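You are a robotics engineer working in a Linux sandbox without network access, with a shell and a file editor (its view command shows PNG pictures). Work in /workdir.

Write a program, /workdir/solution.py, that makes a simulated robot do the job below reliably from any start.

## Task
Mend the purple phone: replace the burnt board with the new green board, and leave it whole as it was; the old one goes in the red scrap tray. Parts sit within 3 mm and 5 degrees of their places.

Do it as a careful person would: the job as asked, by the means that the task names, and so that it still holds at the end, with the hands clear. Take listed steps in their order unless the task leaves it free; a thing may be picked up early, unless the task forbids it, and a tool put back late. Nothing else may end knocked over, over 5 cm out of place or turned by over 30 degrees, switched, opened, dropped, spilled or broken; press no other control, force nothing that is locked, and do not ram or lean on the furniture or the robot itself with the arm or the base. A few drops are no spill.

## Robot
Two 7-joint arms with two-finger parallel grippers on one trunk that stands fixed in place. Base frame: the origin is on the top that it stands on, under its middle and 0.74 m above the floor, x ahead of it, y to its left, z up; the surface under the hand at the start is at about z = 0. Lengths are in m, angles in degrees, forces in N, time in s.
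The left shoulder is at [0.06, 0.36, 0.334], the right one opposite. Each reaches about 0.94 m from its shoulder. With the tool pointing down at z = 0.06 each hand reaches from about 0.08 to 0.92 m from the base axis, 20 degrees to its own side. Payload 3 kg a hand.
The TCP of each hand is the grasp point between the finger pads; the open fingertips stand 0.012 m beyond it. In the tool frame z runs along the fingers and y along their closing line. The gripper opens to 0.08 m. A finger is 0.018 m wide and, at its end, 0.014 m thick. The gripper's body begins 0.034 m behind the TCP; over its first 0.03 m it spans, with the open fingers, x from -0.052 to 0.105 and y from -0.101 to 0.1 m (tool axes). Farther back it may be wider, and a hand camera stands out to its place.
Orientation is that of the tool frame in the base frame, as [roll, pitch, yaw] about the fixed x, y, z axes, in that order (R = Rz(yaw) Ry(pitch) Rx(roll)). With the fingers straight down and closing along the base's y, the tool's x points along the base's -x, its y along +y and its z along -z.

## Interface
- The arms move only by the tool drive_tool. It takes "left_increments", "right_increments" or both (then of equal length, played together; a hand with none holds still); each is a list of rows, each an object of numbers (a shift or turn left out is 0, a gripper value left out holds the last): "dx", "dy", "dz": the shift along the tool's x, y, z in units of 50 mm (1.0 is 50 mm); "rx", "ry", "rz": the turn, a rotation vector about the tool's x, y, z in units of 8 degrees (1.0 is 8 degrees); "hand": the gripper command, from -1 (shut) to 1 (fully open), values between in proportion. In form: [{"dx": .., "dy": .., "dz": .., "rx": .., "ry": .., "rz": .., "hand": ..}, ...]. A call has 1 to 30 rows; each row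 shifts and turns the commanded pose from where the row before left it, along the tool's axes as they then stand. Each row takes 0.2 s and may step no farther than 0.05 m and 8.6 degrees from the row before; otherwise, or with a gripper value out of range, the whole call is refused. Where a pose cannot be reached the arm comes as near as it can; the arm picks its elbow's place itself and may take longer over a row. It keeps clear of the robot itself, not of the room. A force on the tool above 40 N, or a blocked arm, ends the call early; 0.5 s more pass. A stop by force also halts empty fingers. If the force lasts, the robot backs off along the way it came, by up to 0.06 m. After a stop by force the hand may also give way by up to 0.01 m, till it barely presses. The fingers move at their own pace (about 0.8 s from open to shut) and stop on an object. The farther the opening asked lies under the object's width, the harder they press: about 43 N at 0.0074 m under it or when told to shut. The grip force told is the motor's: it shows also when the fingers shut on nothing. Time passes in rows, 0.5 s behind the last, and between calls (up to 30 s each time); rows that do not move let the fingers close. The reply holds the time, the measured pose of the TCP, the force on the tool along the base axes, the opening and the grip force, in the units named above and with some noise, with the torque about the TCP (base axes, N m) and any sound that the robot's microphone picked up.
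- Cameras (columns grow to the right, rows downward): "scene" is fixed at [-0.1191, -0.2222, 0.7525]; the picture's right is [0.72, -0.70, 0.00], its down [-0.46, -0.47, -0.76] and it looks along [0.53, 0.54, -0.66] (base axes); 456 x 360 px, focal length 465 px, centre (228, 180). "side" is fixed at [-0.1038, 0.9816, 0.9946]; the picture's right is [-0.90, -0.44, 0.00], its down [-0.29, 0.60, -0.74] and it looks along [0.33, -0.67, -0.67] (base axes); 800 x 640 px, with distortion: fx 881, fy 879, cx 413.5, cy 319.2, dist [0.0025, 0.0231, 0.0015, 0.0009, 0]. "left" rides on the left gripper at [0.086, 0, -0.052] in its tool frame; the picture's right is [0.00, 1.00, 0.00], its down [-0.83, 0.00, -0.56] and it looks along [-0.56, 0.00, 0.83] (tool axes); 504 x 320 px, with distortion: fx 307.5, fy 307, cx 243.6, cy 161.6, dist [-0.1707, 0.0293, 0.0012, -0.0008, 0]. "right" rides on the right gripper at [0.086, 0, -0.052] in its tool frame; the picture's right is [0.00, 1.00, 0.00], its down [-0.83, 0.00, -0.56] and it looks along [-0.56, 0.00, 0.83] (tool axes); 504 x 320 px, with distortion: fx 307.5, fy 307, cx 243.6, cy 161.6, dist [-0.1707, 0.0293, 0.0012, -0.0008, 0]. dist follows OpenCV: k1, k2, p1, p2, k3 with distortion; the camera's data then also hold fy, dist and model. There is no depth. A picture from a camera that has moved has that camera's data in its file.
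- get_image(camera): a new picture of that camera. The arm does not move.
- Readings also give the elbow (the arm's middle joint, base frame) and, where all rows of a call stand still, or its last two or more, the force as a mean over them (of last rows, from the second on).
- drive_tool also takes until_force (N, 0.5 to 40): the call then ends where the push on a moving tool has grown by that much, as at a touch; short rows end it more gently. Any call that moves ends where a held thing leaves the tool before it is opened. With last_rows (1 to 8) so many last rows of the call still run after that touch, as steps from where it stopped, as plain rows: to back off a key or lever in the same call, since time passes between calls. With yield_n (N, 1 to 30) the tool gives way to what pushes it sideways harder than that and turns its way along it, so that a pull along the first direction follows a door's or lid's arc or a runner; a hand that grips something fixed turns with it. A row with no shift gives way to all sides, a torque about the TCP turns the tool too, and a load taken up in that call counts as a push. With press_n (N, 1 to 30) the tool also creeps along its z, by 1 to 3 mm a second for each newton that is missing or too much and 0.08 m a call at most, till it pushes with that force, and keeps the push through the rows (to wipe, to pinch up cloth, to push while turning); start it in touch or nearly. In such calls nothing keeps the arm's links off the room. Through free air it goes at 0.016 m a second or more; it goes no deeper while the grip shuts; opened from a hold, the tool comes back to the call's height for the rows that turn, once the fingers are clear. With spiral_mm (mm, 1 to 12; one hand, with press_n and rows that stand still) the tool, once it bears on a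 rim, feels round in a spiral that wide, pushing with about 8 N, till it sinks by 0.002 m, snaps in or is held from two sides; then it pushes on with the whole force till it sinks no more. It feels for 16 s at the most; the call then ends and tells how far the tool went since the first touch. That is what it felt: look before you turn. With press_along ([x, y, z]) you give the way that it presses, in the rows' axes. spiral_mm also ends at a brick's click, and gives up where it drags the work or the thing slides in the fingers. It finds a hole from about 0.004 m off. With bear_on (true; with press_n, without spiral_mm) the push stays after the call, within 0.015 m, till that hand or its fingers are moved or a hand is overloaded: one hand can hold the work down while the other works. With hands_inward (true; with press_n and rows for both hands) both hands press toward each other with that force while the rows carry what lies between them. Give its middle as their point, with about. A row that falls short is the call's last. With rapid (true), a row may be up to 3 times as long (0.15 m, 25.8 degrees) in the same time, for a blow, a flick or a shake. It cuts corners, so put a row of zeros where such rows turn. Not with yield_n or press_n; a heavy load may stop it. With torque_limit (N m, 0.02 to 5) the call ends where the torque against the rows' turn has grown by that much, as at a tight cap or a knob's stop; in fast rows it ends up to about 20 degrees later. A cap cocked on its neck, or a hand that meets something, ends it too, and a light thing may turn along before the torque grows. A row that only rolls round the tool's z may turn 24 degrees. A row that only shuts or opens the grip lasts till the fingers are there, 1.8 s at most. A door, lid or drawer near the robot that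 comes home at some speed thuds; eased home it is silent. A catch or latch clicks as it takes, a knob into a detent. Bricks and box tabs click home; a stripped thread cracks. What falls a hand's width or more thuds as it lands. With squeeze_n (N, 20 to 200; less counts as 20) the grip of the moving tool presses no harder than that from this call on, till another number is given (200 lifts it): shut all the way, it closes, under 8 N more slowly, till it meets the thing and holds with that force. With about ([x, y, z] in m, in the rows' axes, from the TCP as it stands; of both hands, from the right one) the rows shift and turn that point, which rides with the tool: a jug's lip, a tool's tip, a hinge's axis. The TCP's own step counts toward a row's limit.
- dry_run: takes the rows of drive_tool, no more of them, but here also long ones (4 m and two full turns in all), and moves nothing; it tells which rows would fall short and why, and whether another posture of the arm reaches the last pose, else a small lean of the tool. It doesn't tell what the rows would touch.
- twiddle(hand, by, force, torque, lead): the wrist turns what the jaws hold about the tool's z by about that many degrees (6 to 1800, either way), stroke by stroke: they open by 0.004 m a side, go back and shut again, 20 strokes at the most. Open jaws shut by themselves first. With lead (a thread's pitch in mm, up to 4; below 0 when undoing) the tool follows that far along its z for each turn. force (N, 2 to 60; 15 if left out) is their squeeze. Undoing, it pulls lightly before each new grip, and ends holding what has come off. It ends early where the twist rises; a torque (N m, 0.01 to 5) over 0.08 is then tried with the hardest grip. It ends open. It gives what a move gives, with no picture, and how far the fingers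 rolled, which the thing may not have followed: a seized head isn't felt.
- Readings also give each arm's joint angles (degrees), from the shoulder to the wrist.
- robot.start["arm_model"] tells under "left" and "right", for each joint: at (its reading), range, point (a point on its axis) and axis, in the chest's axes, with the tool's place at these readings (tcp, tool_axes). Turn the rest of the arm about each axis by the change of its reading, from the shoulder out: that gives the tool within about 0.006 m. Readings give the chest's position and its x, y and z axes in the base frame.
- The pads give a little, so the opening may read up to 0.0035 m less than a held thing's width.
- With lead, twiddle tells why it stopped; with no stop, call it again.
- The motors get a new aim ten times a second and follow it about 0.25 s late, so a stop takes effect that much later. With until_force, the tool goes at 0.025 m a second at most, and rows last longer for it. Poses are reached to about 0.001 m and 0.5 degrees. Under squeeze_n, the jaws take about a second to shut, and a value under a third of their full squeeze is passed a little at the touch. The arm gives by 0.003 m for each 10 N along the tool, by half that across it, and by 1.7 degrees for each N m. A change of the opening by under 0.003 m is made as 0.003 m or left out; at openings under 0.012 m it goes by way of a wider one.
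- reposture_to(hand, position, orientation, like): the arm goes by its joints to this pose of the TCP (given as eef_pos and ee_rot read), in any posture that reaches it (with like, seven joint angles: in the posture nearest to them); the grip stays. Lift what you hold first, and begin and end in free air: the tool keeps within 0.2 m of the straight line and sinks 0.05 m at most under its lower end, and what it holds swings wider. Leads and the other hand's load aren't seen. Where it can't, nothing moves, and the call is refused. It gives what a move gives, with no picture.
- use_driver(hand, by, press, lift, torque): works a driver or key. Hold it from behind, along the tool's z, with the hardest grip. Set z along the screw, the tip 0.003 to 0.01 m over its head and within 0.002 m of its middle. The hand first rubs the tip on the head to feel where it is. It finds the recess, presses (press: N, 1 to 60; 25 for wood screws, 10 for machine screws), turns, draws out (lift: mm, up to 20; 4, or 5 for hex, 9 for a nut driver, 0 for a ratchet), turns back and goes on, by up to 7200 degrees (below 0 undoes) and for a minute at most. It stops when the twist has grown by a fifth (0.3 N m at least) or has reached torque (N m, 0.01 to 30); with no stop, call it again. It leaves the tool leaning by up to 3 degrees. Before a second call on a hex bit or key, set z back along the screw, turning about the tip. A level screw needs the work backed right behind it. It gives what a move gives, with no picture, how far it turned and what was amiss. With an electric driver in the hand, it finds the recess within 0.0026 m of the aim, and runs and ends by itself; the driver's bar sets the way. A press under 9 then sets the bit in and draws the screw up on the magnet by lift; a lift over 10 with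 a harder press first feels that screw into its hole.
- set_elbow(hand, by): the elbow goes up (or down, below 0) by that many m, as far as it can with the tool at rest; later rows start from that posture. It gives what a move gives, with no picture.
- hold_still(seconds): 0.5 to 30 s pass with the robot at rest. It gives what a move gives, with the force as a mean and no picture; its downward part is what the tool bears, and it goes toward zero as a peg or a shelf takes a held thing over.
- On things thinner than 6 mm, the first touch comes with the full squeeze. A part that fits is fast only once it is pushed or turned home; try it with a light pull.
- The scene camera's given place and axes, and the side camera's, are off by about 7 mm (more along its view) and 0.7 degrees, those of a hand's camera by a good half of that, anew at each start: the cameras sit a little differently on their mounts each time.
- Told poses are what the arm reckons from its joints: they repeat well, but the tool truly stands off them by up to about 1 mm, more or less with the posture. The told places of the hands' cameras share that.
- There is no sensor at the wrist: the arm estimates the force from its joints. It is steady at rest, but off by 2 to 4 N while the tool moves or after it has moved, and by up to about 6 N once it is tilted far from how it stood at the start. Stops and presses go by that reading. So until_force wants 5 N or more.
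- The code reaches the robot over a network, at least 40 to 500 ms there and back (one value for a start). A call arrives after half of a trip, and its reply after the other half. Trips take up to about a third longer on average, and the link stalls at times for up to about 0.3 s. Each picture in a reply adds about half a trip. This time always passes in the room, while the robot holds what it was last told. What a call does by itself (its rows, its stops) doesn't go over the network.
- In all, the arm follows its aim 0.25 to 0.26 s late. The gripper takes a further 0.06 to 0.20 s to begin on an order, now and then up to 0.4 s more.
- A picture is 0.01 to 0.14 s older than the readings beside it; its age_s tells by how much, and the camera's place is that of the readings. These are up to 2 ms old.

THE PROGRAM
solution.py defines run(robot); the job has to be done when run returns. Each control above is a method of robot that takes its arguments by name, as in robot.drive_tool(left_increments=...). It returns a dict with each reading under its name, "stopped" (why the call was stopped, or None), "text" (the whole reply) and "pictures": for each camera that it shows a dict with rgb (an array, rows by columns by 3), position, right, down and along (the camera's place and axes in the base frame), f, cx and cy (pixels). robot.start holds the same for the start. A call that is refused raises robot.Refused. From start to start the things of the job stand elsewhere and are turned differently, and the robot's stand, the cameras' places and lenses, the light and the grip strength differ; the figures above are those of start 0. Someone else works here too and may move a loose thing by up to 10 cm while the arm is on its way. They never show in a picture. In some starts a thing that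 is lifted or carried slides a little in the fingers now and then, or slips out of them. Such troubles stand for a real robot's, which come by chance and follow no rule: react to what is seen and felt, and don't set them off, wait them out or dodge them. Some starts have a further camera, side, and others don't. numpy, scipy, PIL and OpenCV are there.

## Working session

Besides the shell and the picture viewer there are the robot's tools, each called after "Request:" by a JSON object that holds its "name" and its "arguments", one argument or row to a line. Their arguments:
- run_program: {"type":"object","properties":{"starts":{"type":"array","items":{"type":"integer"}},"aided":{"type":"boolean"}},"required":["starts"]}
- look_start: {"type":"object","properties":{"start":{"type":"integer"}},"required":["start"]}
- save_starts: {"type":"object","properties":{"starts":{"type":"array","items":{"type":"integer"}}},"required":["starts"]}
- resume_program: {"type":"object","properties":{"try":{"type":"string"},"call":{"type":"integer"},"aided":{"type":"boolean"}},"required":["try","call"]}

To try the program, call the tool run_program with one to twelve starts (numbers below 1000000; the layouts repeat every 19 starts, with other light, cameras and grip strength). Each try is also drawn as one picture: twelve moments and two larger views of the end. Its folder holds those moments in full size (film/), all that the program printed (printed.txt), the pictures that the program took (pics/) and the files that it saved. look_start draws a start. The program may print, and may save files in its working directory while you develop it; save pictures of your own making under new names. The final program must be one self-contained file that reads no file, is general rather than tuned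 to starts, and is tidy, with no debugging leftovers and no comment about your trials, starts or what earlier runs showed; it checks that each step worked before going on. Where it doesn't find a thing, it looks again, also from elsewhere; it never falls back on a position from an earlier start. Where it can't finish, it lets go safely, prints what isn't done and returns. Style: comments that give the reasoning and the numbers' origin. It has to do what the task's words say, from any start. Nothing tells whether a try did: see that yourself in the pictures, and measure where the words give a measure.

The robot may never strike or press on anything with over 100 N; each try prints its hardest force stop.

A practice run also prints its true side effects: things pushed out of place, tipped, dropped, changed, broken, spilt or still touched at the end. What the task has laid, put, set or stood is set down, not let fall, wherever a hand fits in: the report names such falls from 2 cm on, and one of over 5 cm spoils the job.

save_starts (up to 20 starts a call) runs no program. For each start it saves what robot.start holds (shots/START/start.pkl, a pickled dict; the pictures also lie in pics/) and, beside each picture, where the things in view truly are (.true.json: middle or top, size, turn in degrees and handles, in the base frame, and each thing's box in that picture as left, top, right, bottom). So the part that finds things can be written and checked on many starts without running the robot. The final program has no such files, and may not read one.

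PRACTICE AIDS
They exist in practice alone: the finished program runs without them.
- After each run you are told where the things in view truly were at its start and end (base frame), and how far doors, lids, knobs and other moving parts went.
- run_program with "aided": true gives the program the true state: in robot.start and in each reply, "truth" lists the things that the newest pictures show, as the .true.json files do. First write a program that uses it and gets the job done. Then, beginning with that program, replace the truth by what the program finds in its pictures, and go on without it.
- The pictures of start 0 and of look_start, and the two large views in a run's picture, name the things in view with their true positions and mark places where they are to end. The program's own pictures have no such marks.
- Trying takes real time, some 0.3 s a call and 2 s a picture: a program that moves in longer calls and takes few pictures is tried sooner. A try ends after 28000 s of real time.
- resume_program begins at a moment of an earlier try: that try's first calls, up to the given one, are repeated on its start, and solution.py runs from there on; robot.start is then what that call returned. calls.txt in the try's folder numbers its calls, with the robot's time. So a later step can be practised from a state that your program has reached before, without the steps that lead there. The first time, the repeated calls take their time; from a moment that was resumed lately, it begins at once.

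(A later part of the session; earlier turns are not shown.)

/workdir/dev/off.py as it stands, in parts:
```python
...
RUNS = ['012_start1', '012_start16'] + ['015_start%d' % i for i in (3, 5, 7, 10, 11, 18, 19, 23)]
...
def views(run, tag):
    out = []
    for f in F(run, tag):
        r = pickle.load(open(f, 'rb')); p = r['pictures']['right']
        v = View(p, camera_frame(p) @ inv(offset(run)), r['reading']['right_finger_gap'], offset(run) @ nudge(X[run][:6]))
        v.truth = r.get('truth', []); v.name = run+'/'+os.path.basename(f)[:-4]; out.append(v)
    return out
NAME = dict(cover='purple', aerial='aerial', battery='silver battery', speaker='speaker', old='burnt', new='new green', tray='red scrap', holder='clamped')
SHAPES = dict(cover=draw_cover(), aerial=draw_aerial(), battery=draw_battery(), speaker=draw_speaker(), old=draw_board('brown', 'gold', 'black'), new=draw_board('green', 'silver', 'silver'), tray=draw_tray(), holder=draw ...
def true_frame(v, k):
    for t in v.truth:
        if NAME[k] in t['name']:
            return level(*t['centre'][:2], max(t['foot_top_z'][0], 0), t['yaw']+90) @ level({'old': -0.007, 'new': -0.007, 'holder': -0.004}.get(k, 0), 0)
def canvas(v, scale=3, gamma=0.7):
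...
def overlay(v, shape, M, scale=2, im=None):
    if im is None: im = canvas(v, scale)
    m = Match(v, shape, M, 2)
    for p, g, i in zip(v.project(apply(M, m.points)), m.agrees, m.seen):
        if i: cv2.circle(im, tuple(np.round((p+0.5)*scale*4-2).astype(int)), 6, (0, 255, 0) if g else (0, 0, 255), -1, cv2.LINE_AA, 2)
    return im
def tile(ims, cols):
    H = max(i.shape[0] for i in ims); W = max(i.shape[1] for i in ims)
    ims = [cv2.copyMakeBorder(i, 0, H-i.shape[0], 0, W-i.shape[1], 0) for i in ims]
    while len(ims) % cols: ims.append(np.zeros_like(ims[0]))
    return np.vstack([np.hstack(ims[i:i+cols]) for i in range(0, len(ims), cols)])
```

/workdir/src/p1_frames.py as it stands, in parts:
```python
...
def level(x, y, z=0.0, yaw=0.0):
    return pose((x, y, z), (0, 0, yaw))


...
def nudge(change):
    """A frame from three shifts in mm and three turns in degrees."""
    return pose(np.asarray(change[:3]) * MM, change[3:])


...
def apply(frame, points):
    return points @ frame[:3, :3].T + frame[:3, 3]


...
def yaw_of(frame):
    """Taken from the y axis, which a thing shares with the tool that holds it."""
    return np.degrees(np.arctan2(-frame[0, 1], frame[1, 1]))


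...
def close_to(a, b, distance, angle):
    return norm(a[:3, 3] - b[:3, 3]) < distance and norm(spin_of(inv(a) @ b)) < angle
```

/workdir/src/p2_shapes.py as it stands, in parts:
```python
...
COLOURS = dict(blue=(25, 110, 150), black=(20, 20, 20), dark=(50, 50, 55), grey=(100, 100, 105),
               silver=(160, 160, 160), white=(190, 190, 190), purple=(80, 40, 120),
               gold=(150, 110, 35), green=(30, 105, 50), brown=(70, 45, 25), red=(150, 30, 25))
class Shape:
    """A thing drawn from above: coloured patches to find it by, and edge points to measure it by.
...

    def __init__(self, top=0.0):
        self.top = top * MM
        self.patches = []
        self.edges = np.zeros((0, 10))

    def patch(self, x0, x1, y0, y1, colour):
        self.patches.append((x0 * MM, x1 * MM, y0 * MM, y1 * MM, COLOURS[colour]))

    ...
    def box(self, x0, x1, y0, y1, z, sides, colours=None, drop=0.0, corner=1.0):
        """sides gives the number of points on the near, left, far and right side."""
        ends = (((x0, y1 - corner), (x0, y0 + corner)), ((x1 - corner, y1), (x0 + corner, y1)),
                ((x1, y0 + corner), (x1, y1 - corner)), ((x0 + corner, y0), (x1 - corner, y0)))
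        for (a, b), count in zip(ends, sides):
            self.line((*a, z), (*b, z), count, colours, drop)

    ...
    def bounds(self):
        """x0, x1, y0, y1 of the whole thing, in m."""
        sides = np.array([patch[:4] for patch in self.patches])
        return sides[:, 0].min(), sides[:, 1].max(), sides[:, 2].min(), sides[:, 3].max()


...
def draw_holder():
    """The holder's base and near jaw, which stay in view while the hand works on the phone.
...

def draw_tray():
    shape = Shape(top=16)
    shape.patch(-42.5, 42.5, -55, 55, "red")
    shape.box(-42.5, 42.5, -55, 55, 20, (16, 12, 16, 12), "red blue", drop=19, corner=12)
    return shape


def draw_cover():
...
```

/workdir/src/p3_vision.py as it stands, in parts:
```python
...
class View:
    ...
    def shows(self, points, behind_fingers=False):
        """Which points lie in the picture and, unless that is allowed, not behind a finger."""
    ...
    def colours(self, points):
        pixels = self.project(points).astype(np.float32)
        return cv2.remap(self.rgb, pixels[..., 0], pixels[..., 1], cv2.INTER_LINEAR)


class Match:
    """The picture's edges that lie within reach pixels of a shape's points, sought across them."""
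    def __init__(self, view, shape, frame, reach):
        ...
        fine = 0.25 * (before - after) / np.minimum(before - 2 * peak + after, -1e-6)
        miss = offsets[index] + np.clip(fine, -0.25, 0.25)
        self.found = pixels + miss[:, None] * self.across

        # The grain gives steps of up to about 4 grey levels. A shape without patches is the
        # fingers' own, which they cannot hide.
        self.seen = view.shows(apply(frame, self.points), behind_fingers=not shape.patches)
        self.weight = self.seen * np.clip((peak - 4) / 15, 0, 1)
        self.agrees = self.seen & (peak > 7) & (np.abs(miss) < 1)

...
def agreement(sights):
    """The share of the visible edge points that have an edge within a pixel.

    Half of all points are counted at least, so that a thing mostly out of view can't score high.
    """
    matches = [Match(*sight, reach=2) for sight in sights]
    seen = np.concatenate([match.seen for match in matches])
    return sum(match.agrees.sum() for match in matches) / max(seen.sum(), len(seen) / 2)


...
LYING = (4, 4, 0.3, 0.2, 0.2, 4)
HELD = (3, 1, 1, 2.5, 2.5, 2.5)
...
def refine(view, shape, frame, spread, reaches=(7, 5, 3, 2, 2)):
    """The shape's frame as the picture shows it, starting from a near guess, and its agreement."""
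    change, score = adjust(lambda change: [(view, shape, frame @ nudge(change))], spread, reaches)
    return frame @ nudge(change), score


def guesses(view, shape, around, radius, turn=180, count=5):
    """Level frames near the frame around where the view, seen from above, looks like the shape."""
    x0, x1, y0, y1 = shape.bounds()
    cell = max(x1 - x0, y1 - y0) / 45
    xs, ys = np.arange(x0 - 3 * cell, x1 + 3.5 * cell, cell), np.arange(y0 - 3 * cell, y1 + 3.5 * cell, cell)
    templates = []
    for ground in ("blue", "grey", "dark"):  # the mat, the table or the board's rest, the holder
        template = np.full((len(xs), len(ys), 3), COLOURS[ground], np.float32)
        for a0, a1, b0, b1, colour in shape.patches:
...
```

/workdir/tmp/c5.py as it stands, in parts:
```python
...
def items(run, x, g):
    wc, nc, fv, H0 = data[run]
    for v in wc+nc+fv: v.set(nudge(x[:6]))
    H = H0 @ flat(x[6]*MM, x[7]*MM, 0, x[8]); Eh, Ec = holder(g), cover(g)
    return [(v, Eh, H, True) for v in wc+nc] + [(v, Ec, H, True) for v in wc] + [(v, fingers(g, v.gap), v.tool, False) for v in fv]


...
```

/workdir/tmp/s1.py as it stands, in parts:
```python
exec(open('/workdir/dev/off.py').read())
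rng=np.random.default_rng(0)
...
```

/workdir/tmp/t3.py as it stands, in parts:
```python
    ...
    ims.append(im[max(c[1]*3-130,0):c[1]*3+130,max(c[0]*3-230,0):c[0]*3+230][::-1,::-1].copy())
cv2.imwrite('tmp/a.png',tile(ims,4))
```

```bash
cd /workdir; python - <<'E'
s=open('src/p3_vision.py').read()
s=s[:s.index("def guesses(")]
s+='''def hue_heavy(colours):
    """Colours with most of their brightness taken out, as shadows and glare change it most."""
    return colours - 0.6 * np.mean(colours, -1, keepdims=True)


def guesses(view, shape, around, radius, turn):
    """Level frames near the frame around where the view, seen from above, looks like the shape."""
    x0, x1, y0, y1 = shape.bounds()
    cell = max(x1 - x0, y1 - y0) / 32
    xs, ys = (np.arange(a - 3 * cell, b + 3.5 * cell, cell) for a, b in ((x0, x1), (y0, y1)))
    templates = []
    for ground in ("blue", "grey"):  # the mat, or anything without colour
        template = np.full((len(xs), len(ys), 3), COLOURS[ground], np.float32)
        for a0, a1, b0, b1, colour in shape.patches:
            share = np.outer(np.clip(np.minimum(xs - a0, a1 - xs) / cell + 0.5, 0, 1),
                             np.clip(np.minimum(ys - b0, b1 - ys) / cell + 0.5, 0, 1))
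            template += share[..., None] * (colour - template)
        templates.append(hue_heavy(cv2.GaussianBlur(template, (0, 0), 0.6)))

    steps = int(radius / cell)
    wide_x, wide_y = (axis[0] + cell * np.arange(-steps, len(axis) + steps) for axis in (xs, ys))
    plane = np.stack(np.broadcast_arrays(wide_x[:, None], wide_y, shape.top), -1)
    found = []
    for yaw in np.arange(-turn, turn, 10):
        turned = level(*around[:3, 3], yaw_of(around) + yaw)
        points = apply(turned, plane)
        seen, plan = view.shows(points), view.colours(points)
        if not seen.any():
            continue
        plan[~seen] = plan[seen].mean(0)
        plan = hue_heavy(cv2.GaussianBlur(plan, (0, 0), 0.6))
        likeness = np.max([cv2.matchTemplate(plan, t, cv2.TM_CCOEFF_NORMED) for t in templates], 0)
        likeness *= seen[len(xs) // 2:, len(ys) // 2:][:2 * steps + 1, :2 * steps + 1]
        for _ in range(2):  # the best two places, as a neighbour may look more alike
            row, column = np.unravel_index(likeness.argmax(), likeness.shape)
            found.append((likeness[row, column],
                          turned @ level((row - steps) * cell, (column - steps) * cell)))
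            likeness[max(row - 8, 0):row + 9, max(column - 8, 0):column + 9] = 0
    best = []
    for _, frame in sorted(found, key=lambda entry: -entry[0]):
        if len(best) < 8 and not any(close_to(frame, other, 8 * cell, 25) for other in best):
            best.append(frame)
    return best


def tint(colour):
    """How far a colour is from grey, and which way, whatever its brightness."""
    return np.divide(colour, np.mean(colour) + 10) - np.mean(colour) / (np.mean(colour) + 10)


def colour_fits(view, shape, frame):
    """Whether the shape's main patch has about its colour, so that stray edges don't pass for it."""
    x0, x1, y0, y1, colour = shape.patches[0]
    xs, ys = np.linspace(x0, x1, 12)[1:-1], np.linspace(y0, y1, 12)[1:-1]
    points = apply(frame, np.stack(np.broadcast_arrays(xs[:, None], ys, shape.top), -1))
    seen = view.shows(points)
    if not seen.any():
        return False
    return tint(np.median(view.colours(points)[seen], 0)), tint(colour)


'''
open('src/p3_vision.py','w').write(s)
s=open('src/p2_shapes.py').read()
s=s.replace('''def draw_tray():''','''def draw_phone():
    """The closed phone in its holder, as it is found at first. Its lens tells the two ends apart."""
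    shape, cover = draw_holder(), draw_cover()
    shape.top = 0.03
    shape.patches += cover.patches
    shape.edges = np.vstack([shape.edges, cover.edges + np.r_[0, 0, 0.03, np.zeros(7)]])
    return shape


def draw_tray():''')
open('src/p2_shapes.py','w').write(s)
s=open('dev/off.py').read()
s=s.replace("holder='clamped')","holder='clamped', phone='clamped')").replace("holder=draw_holder())","holder=draw_holder(), phone=draw_phone())").replace("'holder': -0.004}","'holder': -0.004, 'phone': -0.004}")
open('dev/off.py','w').write(s)
E
cat > tmp/s2.py <<'E'
exec(open('/workdir/dev/off.py').read())
k=sys.argv[1]; tags=sys.argv[2].split(','); rad=float(sys.argv[3]); rng=np.random.default_rng(1)
R=[];tints=[]
for run in RUNS:
    row=[]
    for tag in tags:
      for v in views(run,tag):
        t=time.time(); T=true_frame(v,k)
        if tag=='survey': around=level(.3,.12,{'new':.013}.get(k,0))
        else:
            if T is None: continue
            around=level(*(T[:2,3]+rng.uniform(-.05,.05,2)),T[2,3],rng.uniform(-180,180))
        res=sorted([refine(v,SHAPES[k],g,LYING,(10,7,5,3,2,2)) for g in guesses(v,SHAPES[k],around,rad,180)],key=lambda e:-e[1])
        sym=180 if k in('tray','speaker') else 360
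        def ok(M): return T is not None and norm(M[:2,3]-T[:2,3])<.004 and abs((yaw_of(M)-yaw_of(T)+sym/2)%sym-sym/2)<4
        good=max([s for M,s in res if ok(M)]+[0]); bad=[(s,M) for M,s in res if not ok(M)]
        row.append('%.2f/%.2f'%(good,bad[0][0] if bad else 0)+('*' if bad and T is not None and norm(bad[0][1][:2,3]-T[:2,3])<.015 else ' '))
        if good>.6: tints.append(colour_fits(v,SHAPES[k],[M for M,s in res if ok(M)][0])[0])
    print('  ',run.ljust(12),' '.join(row),round(time.time()-t,1))
print(k,'tint',tint(SHAPES[k].patches[0][4]),'seen mean',np.mean(tints,0),'min',np.min(tints,0),'max',np.max(tints,0))
E
export OMP_NUM_THREADS=1; (for k in phone tray; do python tmp/s2.py $k survey 0.25; done; python tmp/s2.py cover cover_put,cover_find,cover_hover,cover_at 0.12;  python tmp/s2.py battery battery_put,battery_find,battery_hover,battery_at 0.12;  python tmp/s2.py old old_put,old_pre 0.12) > tmp/o1.txt 2>&1 & (python tmp/s2.py new survey 0.25; for k in aerial speaker; do python tmp/s2.py $k ${k}_put,${k}_find,${k}_hover,${k}_at 0.12; done) > tmp/o2.txt 2>&1; wait; cat tmp/o1.txt tmp/o2.txt
```

```text
   012_start1   0.85/0.71* 0.74/0.65* 0.79/0.65* 0.5
   012_start16  0.77/0.79* 0.86/0.69* 0.86/0.70* 0.5
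   015_start3   0.84/0.67* 0.80/0.65* 0.83/0.65* 0.5
   015_start5   0.82/0.68* 0.83/0.67* 0.82/0.62* 0.5
   015_start7   0.84/0.66* 0.81/0.66* 0.87/0.65* 0.5
   015_start10  0.87/0.70* 0.78/0.69* 0.81/0.62* 0.5
   015_start11  0.80/0.65* 0.81/0.68* 0.78/0.59* 0.5
   015_start18  0.83/0.62* 0.83/0.67* 0.90/0.65* 0.5
   015_start19  0.93/0.68* 0.90/0.75* 0.89/0.66* 0.5
   015_start23  0.90/0.73* 0.82/0.65* 0.80/0.62* 0.5
phone tint [-0.03 -0.03  0.05] seen mean [-0.06 -0.16  0.22] min [-0.25 -0.24  0.07] max [ 0.04 -0.07  0.48]
   012_start1   1.00/0.43  0.86/0.43  0.64/0.37  0.7
   012_start16  0.79/0.45  0.75/0.25* 0.00/0.35  0.6
   015_start3   0.98/0.59* 0.73/0.43  0.59/0.43  0.6
   015_start5   1.00/0.45* 0.86/0.43  0.67/0.43  0.6
   015_start7   1.00/0.45  0.73/0.43  0.65/0.59  0.6
   015_start10  1.00/0.43  0.89/0.43  0.60/0.45  0.6
   015_start11  1.00/0.43  0.61/0.45  0.50/0.47  0.7
   015_start18  0.96/0.45  0.71/0.43  0.52/0.45  0.6
   015_start19  0.79/0.25* 0.86/0.45  0.82/0.63  0.6
   015_start23  0.00/0.48  0.00/0.57  0.00/0.48  0.6
tray tint [ 1.04 -0.49 -0.55] seen mean [ 0.72 -0.32 -0.4 ] min [ 0.61 -0.4  -0.5 ] max [ 0.91 -0.29 -0.32]
   012_start1   0.99/0.51  0.94/0.49  0.99/0.62* 1.00/0.70* 0.3
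   012_start16  0.89/0.52* 0.91/0.50* 0.99/0.53  0.39/0.61* 0.3
   015_start3   0.96/0.51* 0.94/0.45* 0.51/0.54* 0.46/0.67* 0.3
   015_start5   0.99/0.53  0.97/0.51* 1.00/0.62* 1.00/0.73* 0.3
   015_start7   1.00/0.64* 0.94/0.50  0.99/0.55  0.47/0.72* 0.3
   015_start10  0.99/0.53  0.96/0.54* 1.00/0.51  0.98/0.62* 0.3
   015_start11  0.96/0.51  0.99/0.51* 0.99/0.62* 1.00/0.58* 0.3
   015_start18  0.99/0.53  0.68/0.47* 1.00/0.63* 0.46/0.72* 0.3
   015_start19  1.00/0.54  0.97/0.53* 1.00/0.63* 0.45/0.66* 0.3
   015_start23  1.00/0.63* 0.3
cover tint [ 0.   -0.44  0.44] seen mean [ 0.04 -0.27  0.23] min [-0.02 -0.29  0.15] max [ 0.11 -0.23  0.3 ]
   012_start1   1.00/0.74* 1.00/0.75* 1.00/0.73* 0.00/0.63* 0.5
   012_start16  1.00/0.75* 0.85/0.48* 0.99/0.73* 0.00/0.75* 0.5
   015_start3   1.00/0.75* 1.00/0.74* 1.00/0.75* 1.00/0.64* 0.5
   015_start5   1.00/0.74* 1.00/0.75* 1.00/0.75* 1.00/0.65* 0.5
   015_start7   1.00/0.72* 0.96/0.73* 1.00/0.75* 0.00/0.65* 0.6
   015_start10  1.00/0.75* 1.00/0.72* 0.68/0.61  0.88/0.37  0.90/0.36  0.00/0.64* 0.5
   015_start11  1.00/0.75* 1.00/0.75* 1.00/0.75* 0.00/0.64* 0.5
   015_start18  1.00/0.75* 1.00/0.75* 1.00/0.75* 1.00/0.75* 0.5
   015_start19  1.00/0.75* 1.00/0.74* 1.00/0.75* 0.00/0.67* 0.5
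   015_start23  1.00/0.75* 0.5
battery tint [0. 0. 0.] seen mean [ 0.04  0.01 -0.05] min [-0.01 -0.   -0.1 ] max [0.1  0.03 0.02]
   012_start1   0.00/0.21  0.83/0.39  0.7
   012_start16  0.00/0.24  0.83/0.35  0.7
   015_start3   0.00/0.21  0.85/0.38  0.7
   015_start5   0.00/0.20  0.87/0.32  0.7
   015_start7   0.00/0.21  0.84/0.32  0.7
   015_start10  0.00/0.25  0.81/0.24  0.7
   015_start11  0.00/0.23  0.81/0.30  0.7
   015_start18  0.00/0.23  0.83/0.40  0.7
   015_start19  0.00/0.24  0.76/0.37  0.7
   015_start23  0.80/0.33  0.7
old tint [ 0.41 -0.03 -0.38] seen mean [ 0.22  0.01 -0.23] min [ 0.18 -0.01 -0.29] max [ 0.29  0.03 -0.17]
   012_start1   0.99/0.48* 0.93/0.40* 0.89/0.35  2.7
   012_start16  0.00/0.65  0.00/0.47  0.00/0.47  2.8
   015_start3   0.99/0.56  0.87/0.36* 0.95/0.49  2.7
   015_start5   0.96/0.53  0.93/0.37* 0.00/0.38  2.8
   015_start7   0.96/0.49  0.84/0.44  0.88/0.40* 2.7
   015_start10  0.92/0.49* 0.91/0.35  0.95/0.52* 2.8
   015_start11  0.95/0.51  0.88/0.45* 0.89/0.39  2.7
   015_start18  0.91/0.53* 0.83/0.37* 0.87/0.45  2.5
   015_start19  0.87/0.53  0.79/0.40* 0.86/0.60* 2.8
   015_start23  0.93/0.55  0.92/0.39* 0.82/0.40  2.7
new tint [-0.44  0.6  -0.16] seen mean [-0.16  0.28 -0.12] min [-0.34  0.14 -0.19] max [-0.01  0.48 -0.02]
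   012_start1   1.00/0.49* 1.00/0.47* 1.00/0.49* 0.88/0.48* 0.6
   012_start16  1.00/0.48* 0.98/0.46* 1.00/0.48* 0.85/0.27  0.6
   015_start3   1.00/0.49* 0.96/0.43* 1.00/0.49* 0.95/0.46* 0.6
   015_start5   1.00/0.48* 0.99/0.48* 1.00/0.49* 0.97/0.48* 0.6
   015_start7   1.00/0.48* 1.00/0.49* 1.00/0.48* 0.90/0.50* 0.6
   015_start10  1.00/0.48* 1.00/0.49* 1.00/0.48* 0.91/0.50* 0.6
   015_start11  1.00/0.49* 1.00/0.49* 1.00/0.49* 0.96/0.50* 0.6
   015_start18  1.00/0.48* 1.00/0.49* 1.00/0.48* 0.88/0.60* 0.6
   015_start19  1.00/0.48* 0.99/0.68* 1.00/0.48  0.87/0.52* 0.6
   015_start23  1.00/0.49* 0.6
aerial tint [0. 0. 0.] seen mean [ 0.1   0.02 -0.12] min [ 0.   -0.   -0.21] max [ 0.21  0.04 -0.01]
   012_start1   1.00/0.40  1.00/0.39  0.87/0.29  1.00/0.40  1.00/0.35  1.00/0.20  0.7
   012_start16  1.00/0.53  1.00/0.47  1.00/0.52  1.00/0.18  0.7
   015_start3   1.00/0.36  1.00/0.31  1.00/0.20  1.00/0.24  0.6
   015_start5   1.00/0.60  1.00/0.43  1.00/0.56  1.00/0.20  0.6
   015_start7   1.00/0.64  1.00/0.43  0.94/0.59  0.96/0.24  0.6
   015_start10  1.00/0.47  1.00/0.30  1.00/0.54  1.00/0.17  0.6
   015_start11  0.99/0.44  1.00/0.44  0.99/0.44  1.00/0.07  0.6
   015_start18  1.00/0.67  1.00/0.20  0.99/0.20  1.00/0.19  0.6
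   015_start19  1.00/0.57  1.00/0.54  0.99/0.69  1.00/0.20  0.6
   015_start23  1.00/0.39  0.6
speaker tint [0. 0. 0.] seen mean [ 0.04  0.02 -0.06] min [-0.02  0.   -0.12] max [0.11 0.04 0.01]
```

```bash
cd /workdir; cat > tmp/s3.py <<'E'
exec(open('/workdir/dev/off.py').read())
ims=[]
for run,tag,i in (('012_start16','survey',0),('012_start16','survey',1),('015_start11','survey',1),('015_start5','survey',2),('015_start5','old_carry',0),('015_start5','old_put',0)):
    v=views(run,tag)[i]; M,s=refine(v,SHAPES['tray'],true_frame(v,'tray'),LYING)
    ims.append(cv2.resize(overlay(v,SHAPES['tray'],M)[::-1,::-1],None,fx=.65,fy=.65,interpolation=cv2.INTER_AREA))
cv2.imwrite('tmp/a.png',tile(ims,3))
from scipy.optimize import minimize
obs=[(v,true_frame(v,'tray')) for run in RUNS if run!='015_start11' for tag in ('survey','old_carry','old_put','calib') for v in views(run,tag) if true_frame(v,'tray') is not None and v.shows(true_frame(v,'tray')[:3,3])]
for a,b,z,drop in ((42.5,55,20,19),(42.3,54.8,19.3,15),(42.3,54.8,19.3,13),(42.3,54.8,19.3,17),(42.,54.5,19.5,15),(42.5,55,19,15),(42.5,55,19,17)):
    sh=Shape(16); sh.patch(-42,42,-55,55,'red'); sh.box(-a,a,-b,b,z,(16,12,16,12),'red blue',drop=drop,corner=12)
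    sc=[refine(v,sh,T,LYING)[1] for v,T in obs]; print(a,b,z,drop,np.percentile(sc,[5,20,50]))
E
python tmp/s3.py
```

```text
42.5 55 20 19 [0.5  0.57 0.65]
42.3 54.8 19.3 15 [0.54 0.71 0.86]
42.3 54.8 19.3 13 [0.54 0.71 0.84]
42.3 54.8 19.3 17 [0.54 0.73 0.87]
42.0 54.5 19.5 15 [0.54 0.71 0.85]
42.5 55 19 15 [0.54 0.71 0.86]
42.5 55 19 17 [0.54 0.74 0.84]
```

View /workdir/tmp/a.png

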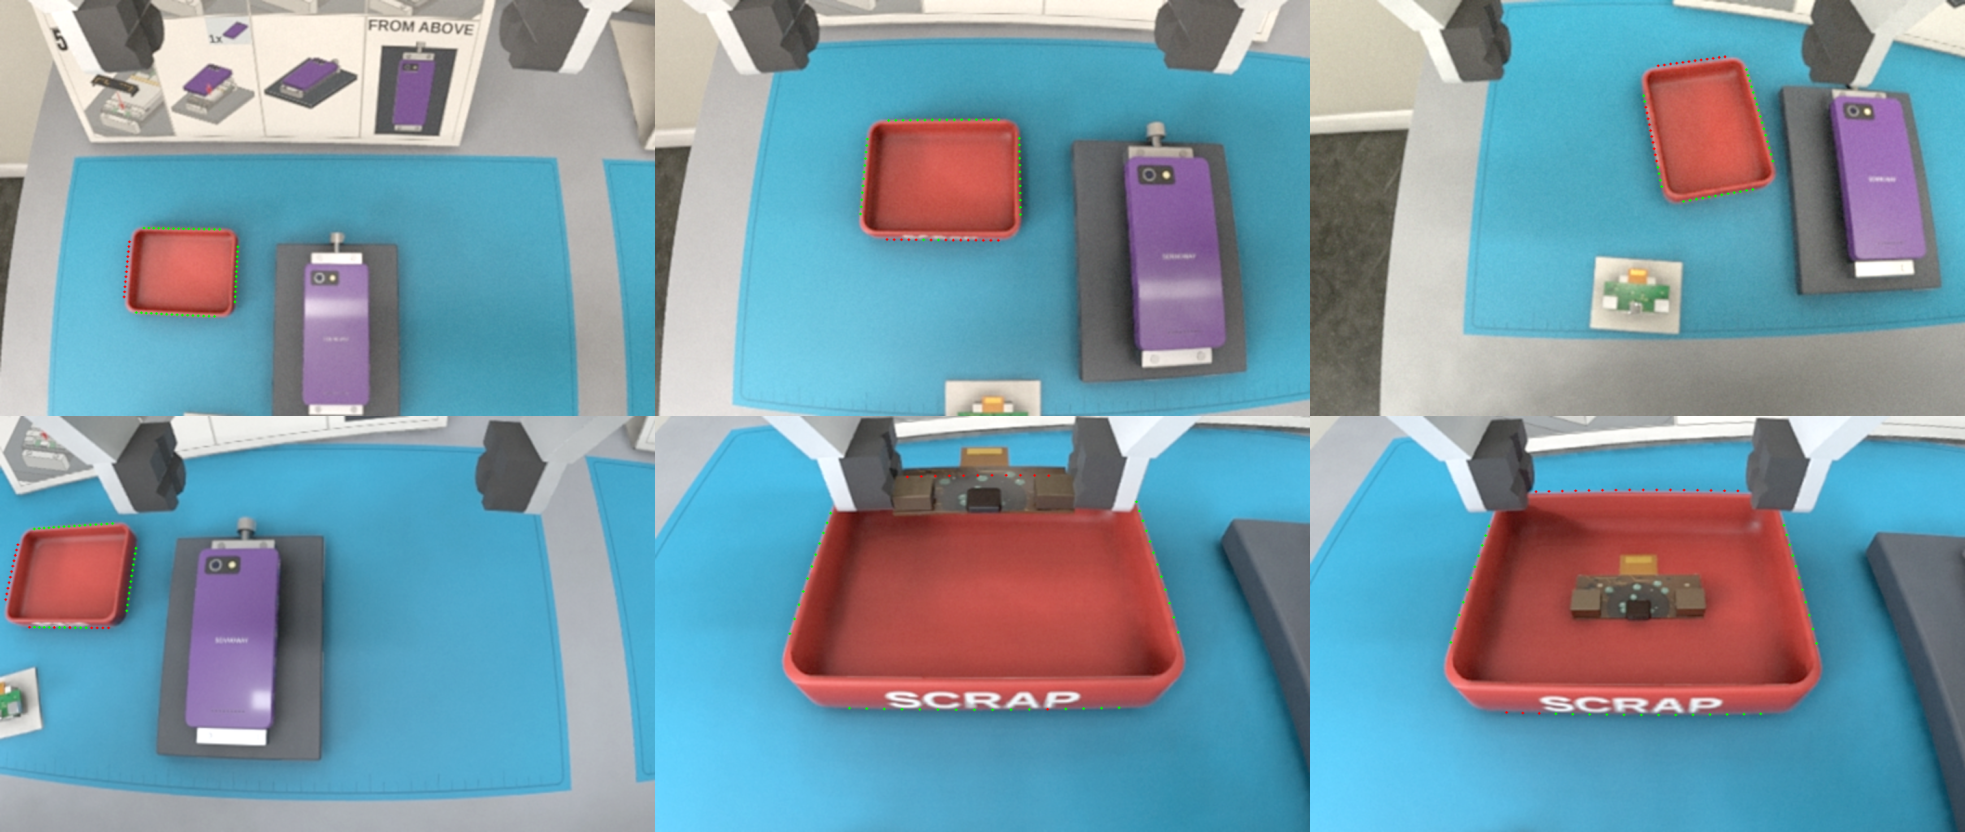

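```bash
cd /workdir; python - <<'E'
s=open('src/p2_shapes.py').read()
a=s.index('def draw_phone'); b=s.index('def draw_tray')
s=s[:a]+s[b:]
s=s.replace('''    def __init__(self, top=0.0):
        self.top = top * MM
''','''    def __init__(self, top=0.0, slack=1):
        self.top = top * MM  # the height at which the patches are sought
        self.slack = slack  # the pixels by which an edge may miss and still agree
''')
s=s.replace('''    shape = Shape(top=16)
    shape.patch(-42.5, 42.5, -55, 55, "red")
    shape.box(-42.5, 42.5, -55, 55, 20, (16, 12, 16, 12), "red blue", drop=19, corner=12)''','''    shape = Shape(top=16, slack=2)  # its rim and foot are rounded
    shape.patch(-42.5, 42.5, -55, 55, "red")
    shape.box(-42.3, 42.3, -54.8, 54.8, 19.3, (16, 12, 16, 12), "red blue", drop=16, corner=12)''')
open('src/p2_shapes.py','w').write(s)
s=open('src/p3_vision.py').read()
s=s.replace("(np.abs(miss) < 1)","(np.abs(miss) < shape.slack)").replace("matches = [Match(*sight, reach=2) for sight in sights]","matches = [Match(view, shape, frame, 2 * shape.slack) for view, shape, frame in sights]")
s=s.replace('''    for ground in ("blue", "grey"):  # the mat, or anything without colour''','''    for ground in ("blue", "red", "grey"):  # the mat, the tray, or anything without colour''')
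s=s[:s.index('def tint(')]+'''def tint(colours):
    """How far colours are from grey, and which way, whatever their brightness."""
    brightness = np.mean(colours, -1, keepdims=True)
    return (colours - brightness) / (brightness + 10)


def has_hue(colours, colour):
    """Gloss washes colours out: at worst the green board keeps a fifth of its full tint."""
    full = tint(np.array(colour))
    return tint(colours) @ full > 0.15 * (full @ full)


def colour_fits(view, shape, frame):
    """A coloured thing must show its hue. That also tells the two boards apart."""
    x0, x1, y0, y1, colour = shape.patches[0]
    xs, ys = np.linspace(x0, x1, 12)[1:-1], np.linspace(y0, y1, 12)[1:-1]
    points = apply(frame, np.stack(np.broadcast_arrays(xs[:, None], ys, shape.top), -1))
    seen = view.shows(points)
    return seen.any() and (np.ptp(colour) < 10 or has_hue(view.colours(points)[seen], colour).mean() > 0.35)


'''
open('src/p3_vision.py','w').write(s)
s=open('dev/off.py').read()
s=s.replace(", phone=draw_phone()","")
open('dev/off.py','w').write(s)
E
cat > tmp/s4.py <<'E'
exec(open('/workdir/dev/off.py').read())
rng=np.random.default_rng(0)
# tracking scores from a perturbed guess
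for k,tags in dict(holder='calib cover_pre cover_open aerial_open old_open new_over new_in speaker_over battery_over aerial_over cover_over cover_in cover_loose',
    cover='survey calib cover_pre cover_open cover_at cover_up cover_lifted cover_over cover_in cover_loose', aerial='aerial_pre aerial_open aerial_at aerial_lifted aerial_over aerial_in aerial_loose',
    battery='battery_pre battery_open battery_at battery_lifted battery_over battery_in battery_loose', speaker='speaker_pre speaker_open speaker_at speaker_lifted speaker_over speaker_in speaker_loose',
    old='old_pre old_open old_up old_carry old_put', new='new_hover new_at new_lifted new_over new_in new_loose', tray='survey old_carry old_put').items():
    out=[]
    for tag in tags.split():
        sc=[];cf=[]
        for run in RUNS:
            if run=='015_start11' and tag not in('survey','calib') and not tag.endswith(('pre','open')): continue
            for v in views(run,tag):
                T=true_frame(v,k)
                if T is None or (tag=='survey' and not v.shows(T[:3,3])): continue
                held=tag.split('_')[-1] in('up','lifted','over','in','carry') and k not in('holder','tray')
                M,s=refine(v,SHAPES[k],T@nudge(rng.normal(0,1,6)*[.6,.4,.2*held,0,0,.5]),HELD if held else LYING); sc.append(s); cf.append(colour_fits(v,SHAPES[k],M))
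        out.append('%s %.2f %.2f %.2f%s'%(tag.split('_')[-1] if k!='holder' else tag,*np.sort(sc)[:2],np.median(sc),'' if all(cf) else ' CF%d'%(len(cf)-sum(cf))))
    print(k,'|',' | '.join(out))
for a,b,tag in (('new','old','old_pre'),('old','new','new_done'),('new','old','old_put'),('old','new','new_hover')):
    r=[(refine(v,SHAPES[a],true_frame(v,b),LYING)[1],colour_fits(v,SHAPES[a],true_frame(v,b))) for run in RUNS for v in views(run,tag) if true_frame(v,b) is not None]
    print(a,'on',tag,np.max(r,0))
E
python tmp/s4.py; sed -i 's/{.new.:.013}/{"new":.013,"cover":.03}/; s/tints.append(colour_fits(.*$/tints.append(0)/; /^print(k,.tint/d' tmp/s2.py; python tmp/s2.py cover survey 0.25;  python tmp/s2.py old old_put 0.12
```

```text
holder | calib 0.70 0.74 0.99 | cover_pre 0.74 0.77 0.86 | cover_open 0.63 0.81 0.93 | aerial_open 0.65 0.70 0.87 | old_open 0.64 0.70 0.73 | new_over 0.71 0.80 0.89 | new_in 0.73 0.74 0.78 | speaker_over 0.69 0.79 0.84 | battery_over 0.68 0.70 0.90 | aerial_over 0.66 0.68 0.84 | cover_over 0.70 0.72 0.89 | cover_in 0.82 0.86 0.94 | cover_loose 0.73 0.81 0.89
cover | survey 0.65 0.66 0.80 | calib 0.68 0.73 0.99 | pre 0.60 0.68 0.70 | open 0.44 0.58 0.96 | at 0.98 0.99 1.00 | up 0.57 0.69 0.97 | lifted 0.68 0.98 0.98 | over 0.53 0.58 0.94 | in 0.53 0.53 0.57 | loose 0.63 0.65 0.68
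aerial | pre 0.88 0.90 0.92 | open 0.85 0.86 0.89 | at 0.85 0.87 0.89 | lifted 0.99 1.00 1.00 | over 0.93 0.96 0.99 | in 0.88 0.93 0.96 | loose 0.41 0.86 0.90
battery | pre 1.00 1.00 1.00 | open 0.84 0.84 0.88 | at 0.65 1.00 1.00 | lifted 0.90 0.92 0.93 | over 0.95 0.95 0.97 | in 0.88 0.94 0.95 | loose 0.95 0.97 0.99
speaker | pre 0.91 0.91 0.91 | open 0.90 0.91 0.91 | at 0.96 1.00 1.00 | lifted 0.70 0.71 0.76 | over 0.94 0.96 0.96 | in 0.90 0.90 0.91 | loose 0.91 0.91 0.92
old | pre 0.77 0.80 0.83 | open 0.68 0.71 0.81 | up 0.68 0.73 0.75 | carry 0.76 0.79 0.81 | put 0.88 0.91 0.95
new | hover 0.00 0.93 0.98 CF1 | at 0.87 0.93 0.96 | lifted 0.95 0.96 0.99 | over 0.00 0.92 0.96 CF1 | in 0.00 0.81 0.92 CF1 | loose 0.00 0.85 0.90 CF1
tray | survey 0.82 0.82 0.98 | carry 0.50 0.76 0.78 | put 0.96 0.96 0.98
new on old_pre [0.73 0.  ]
old on new_done [0.83 1.  ]
new on old_put [0.87 0.  ]
old on new_hover [0.87 1.  ]
   012_start1   0.00/0.35  0.00/0.31  0.00/0.34  0.7
   012_start16  0.00/0.35  0.00/0.32  0.00/0.35  0.6
   015_start3   0.00/0.35  0.00/0.37  0.00/0.32  0.6
   015_start5   0.00/0.38  0.00/0.37  0.00/0.32  0.6
   015_start7   0.00/0.37  0.00/0.37  0.00/0.35  0.5
   015_start10  0.00/0.33  0.00/0.34  0.00/0.39  0.6
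   015_start11  0.00/0.35  0.00/0.32  0.00/0.39  0.6
   015_start18  0.00/0.37  0.00/0.32  0.00/0.33  0.6
   015_start19  0.00/0.39  0.00/0.42  0.00/0.39  0.6
   015_start23  0.00/0.36  0.00/0.35  0.00/0.34  0.6
   012_start1   0.95/0.37* 0.9
   012_start16  0.95/0.36* 0.8
   015_start3   0.93/0.32* 0.8
   015_start5   0.92/0.33* 0.8
   015_start7   0.91/0.36* 0.7
   015_start10  0.89/0.32* 0.8
   015_start11  0.85/0.27* 0.8
   015_start18  0.97/0.40* 0.8
   015_start19  0.97/0.39* 0.8
   015_start23   0.8
```

```bash
cd /workdir; ls; ls src dev tmp | head -100; cat src/p1_frames.py
```

```text
__pycache__
dev
pics
runs
shots
solution.py
src
start0
tmp
dev:
base.py
data.py
e1.py
e10.py
e11.py
e12.py
e13.py
e2.py
e3.py
e4.py
e5.py
e6.py
e7.py
e8.py
e9.py
lib.py
mont.py
mounts.py
off.py
see.py
tune.py
vis.py
zoom.py

src:
p1_frames.py
p2_shapes.py
p3_vision.py

tmp:
a.png
a.py
b.png
c.png
c1.py
c2.py
c3.py
c4.py
c5.py
d.png
e.png
g1.py
g2.py
g3.py
m.png
mount0.pkl
mount1.pkl
o1.txt
o2.txt
s1.py
s2.py
s3.py
s4.py
sc_a.png
sc_b.png
t1.py
t2.py
t3.py
"""Mend the purple phone: swap its burnt port board for the new green one.

The right hand takes off the cover, the aerial, the battery and the speaker and lays them on the
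mat, puts the burnt board in the scrap tray, and then snaps in the new board and the four parts in
reverse order. Everything is found with the right hand's camera, by fitting the things' edges.

Frames are 4 x 4 matrices in m. Drawings of things are in mm. Angles are in degrees.
"""
import re

import cv2
import numpy as np
from numpy.linalg import inv, norm
from scipy.spatial.transform import Rotation

MM = 0.001


class Trouble(Exception):
    """A step did not work. It may be tried again after a new look."""


class Stuck(Exception):
    """The job cannot be finished."""


# ---------------------------------------------------------------------------------------- frames

def pose(shift=(0, 0, 0), spin=(0, 0, 0)):
    frame = np.eye(4)
    frame[:3, :3] = Rotation.from_rotvec(spin, degrees=True).as_matrix()
    frame[:3, 3] = shift
    return frame


def level(x, y, z=0.0, yaw=0.0):
    return pose((x, y, z), (0, 0, yaw))


def up(height):
    return level(0, 0, height)


def down(x, y, z, yaw=0.0, lean=0.0):
    """The tool pointing down. A lean above 0 turns its camera toward straight down."""
    return level(x, y, z, yaw) @ pose(spin=(0, 180 + lean, 0))


def nudge(change):
    """A frame from three shifts in mm and three turns in degrees."""
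    return pose(np.asarray(change[:3]) * MM, change[3:])


def at_height(frame, z):
    return up(z - frame[2, 3]) @ frame


def apply(frame, points):
    return points @ frame[:3, :3].T + frame[:3, 3]


def spin_of(frame):
    return Rotation.from_matrix(frame[:3, :3]).as_rotvec(degrees=True)


def yaw_of(frame):
    """Taken from the y axis, which a thing shares with the tool that holds it."""
    return np.degrees(np.arctan2(-frame[0, 1], frame[1, 1]))


def tilt_of(frame):
    return np.degrees(np.arccos(min(abs(frame[2, 2]), 1.0)))


def wrap(angle):
    return (angle + 180) % 360 - 180


def close_to(a, b, distance, angle):
    return norm(a[:3, 3] - b[:3, 3]) < distance and norm(spin_of(inv(a) @ b)) < angle
```

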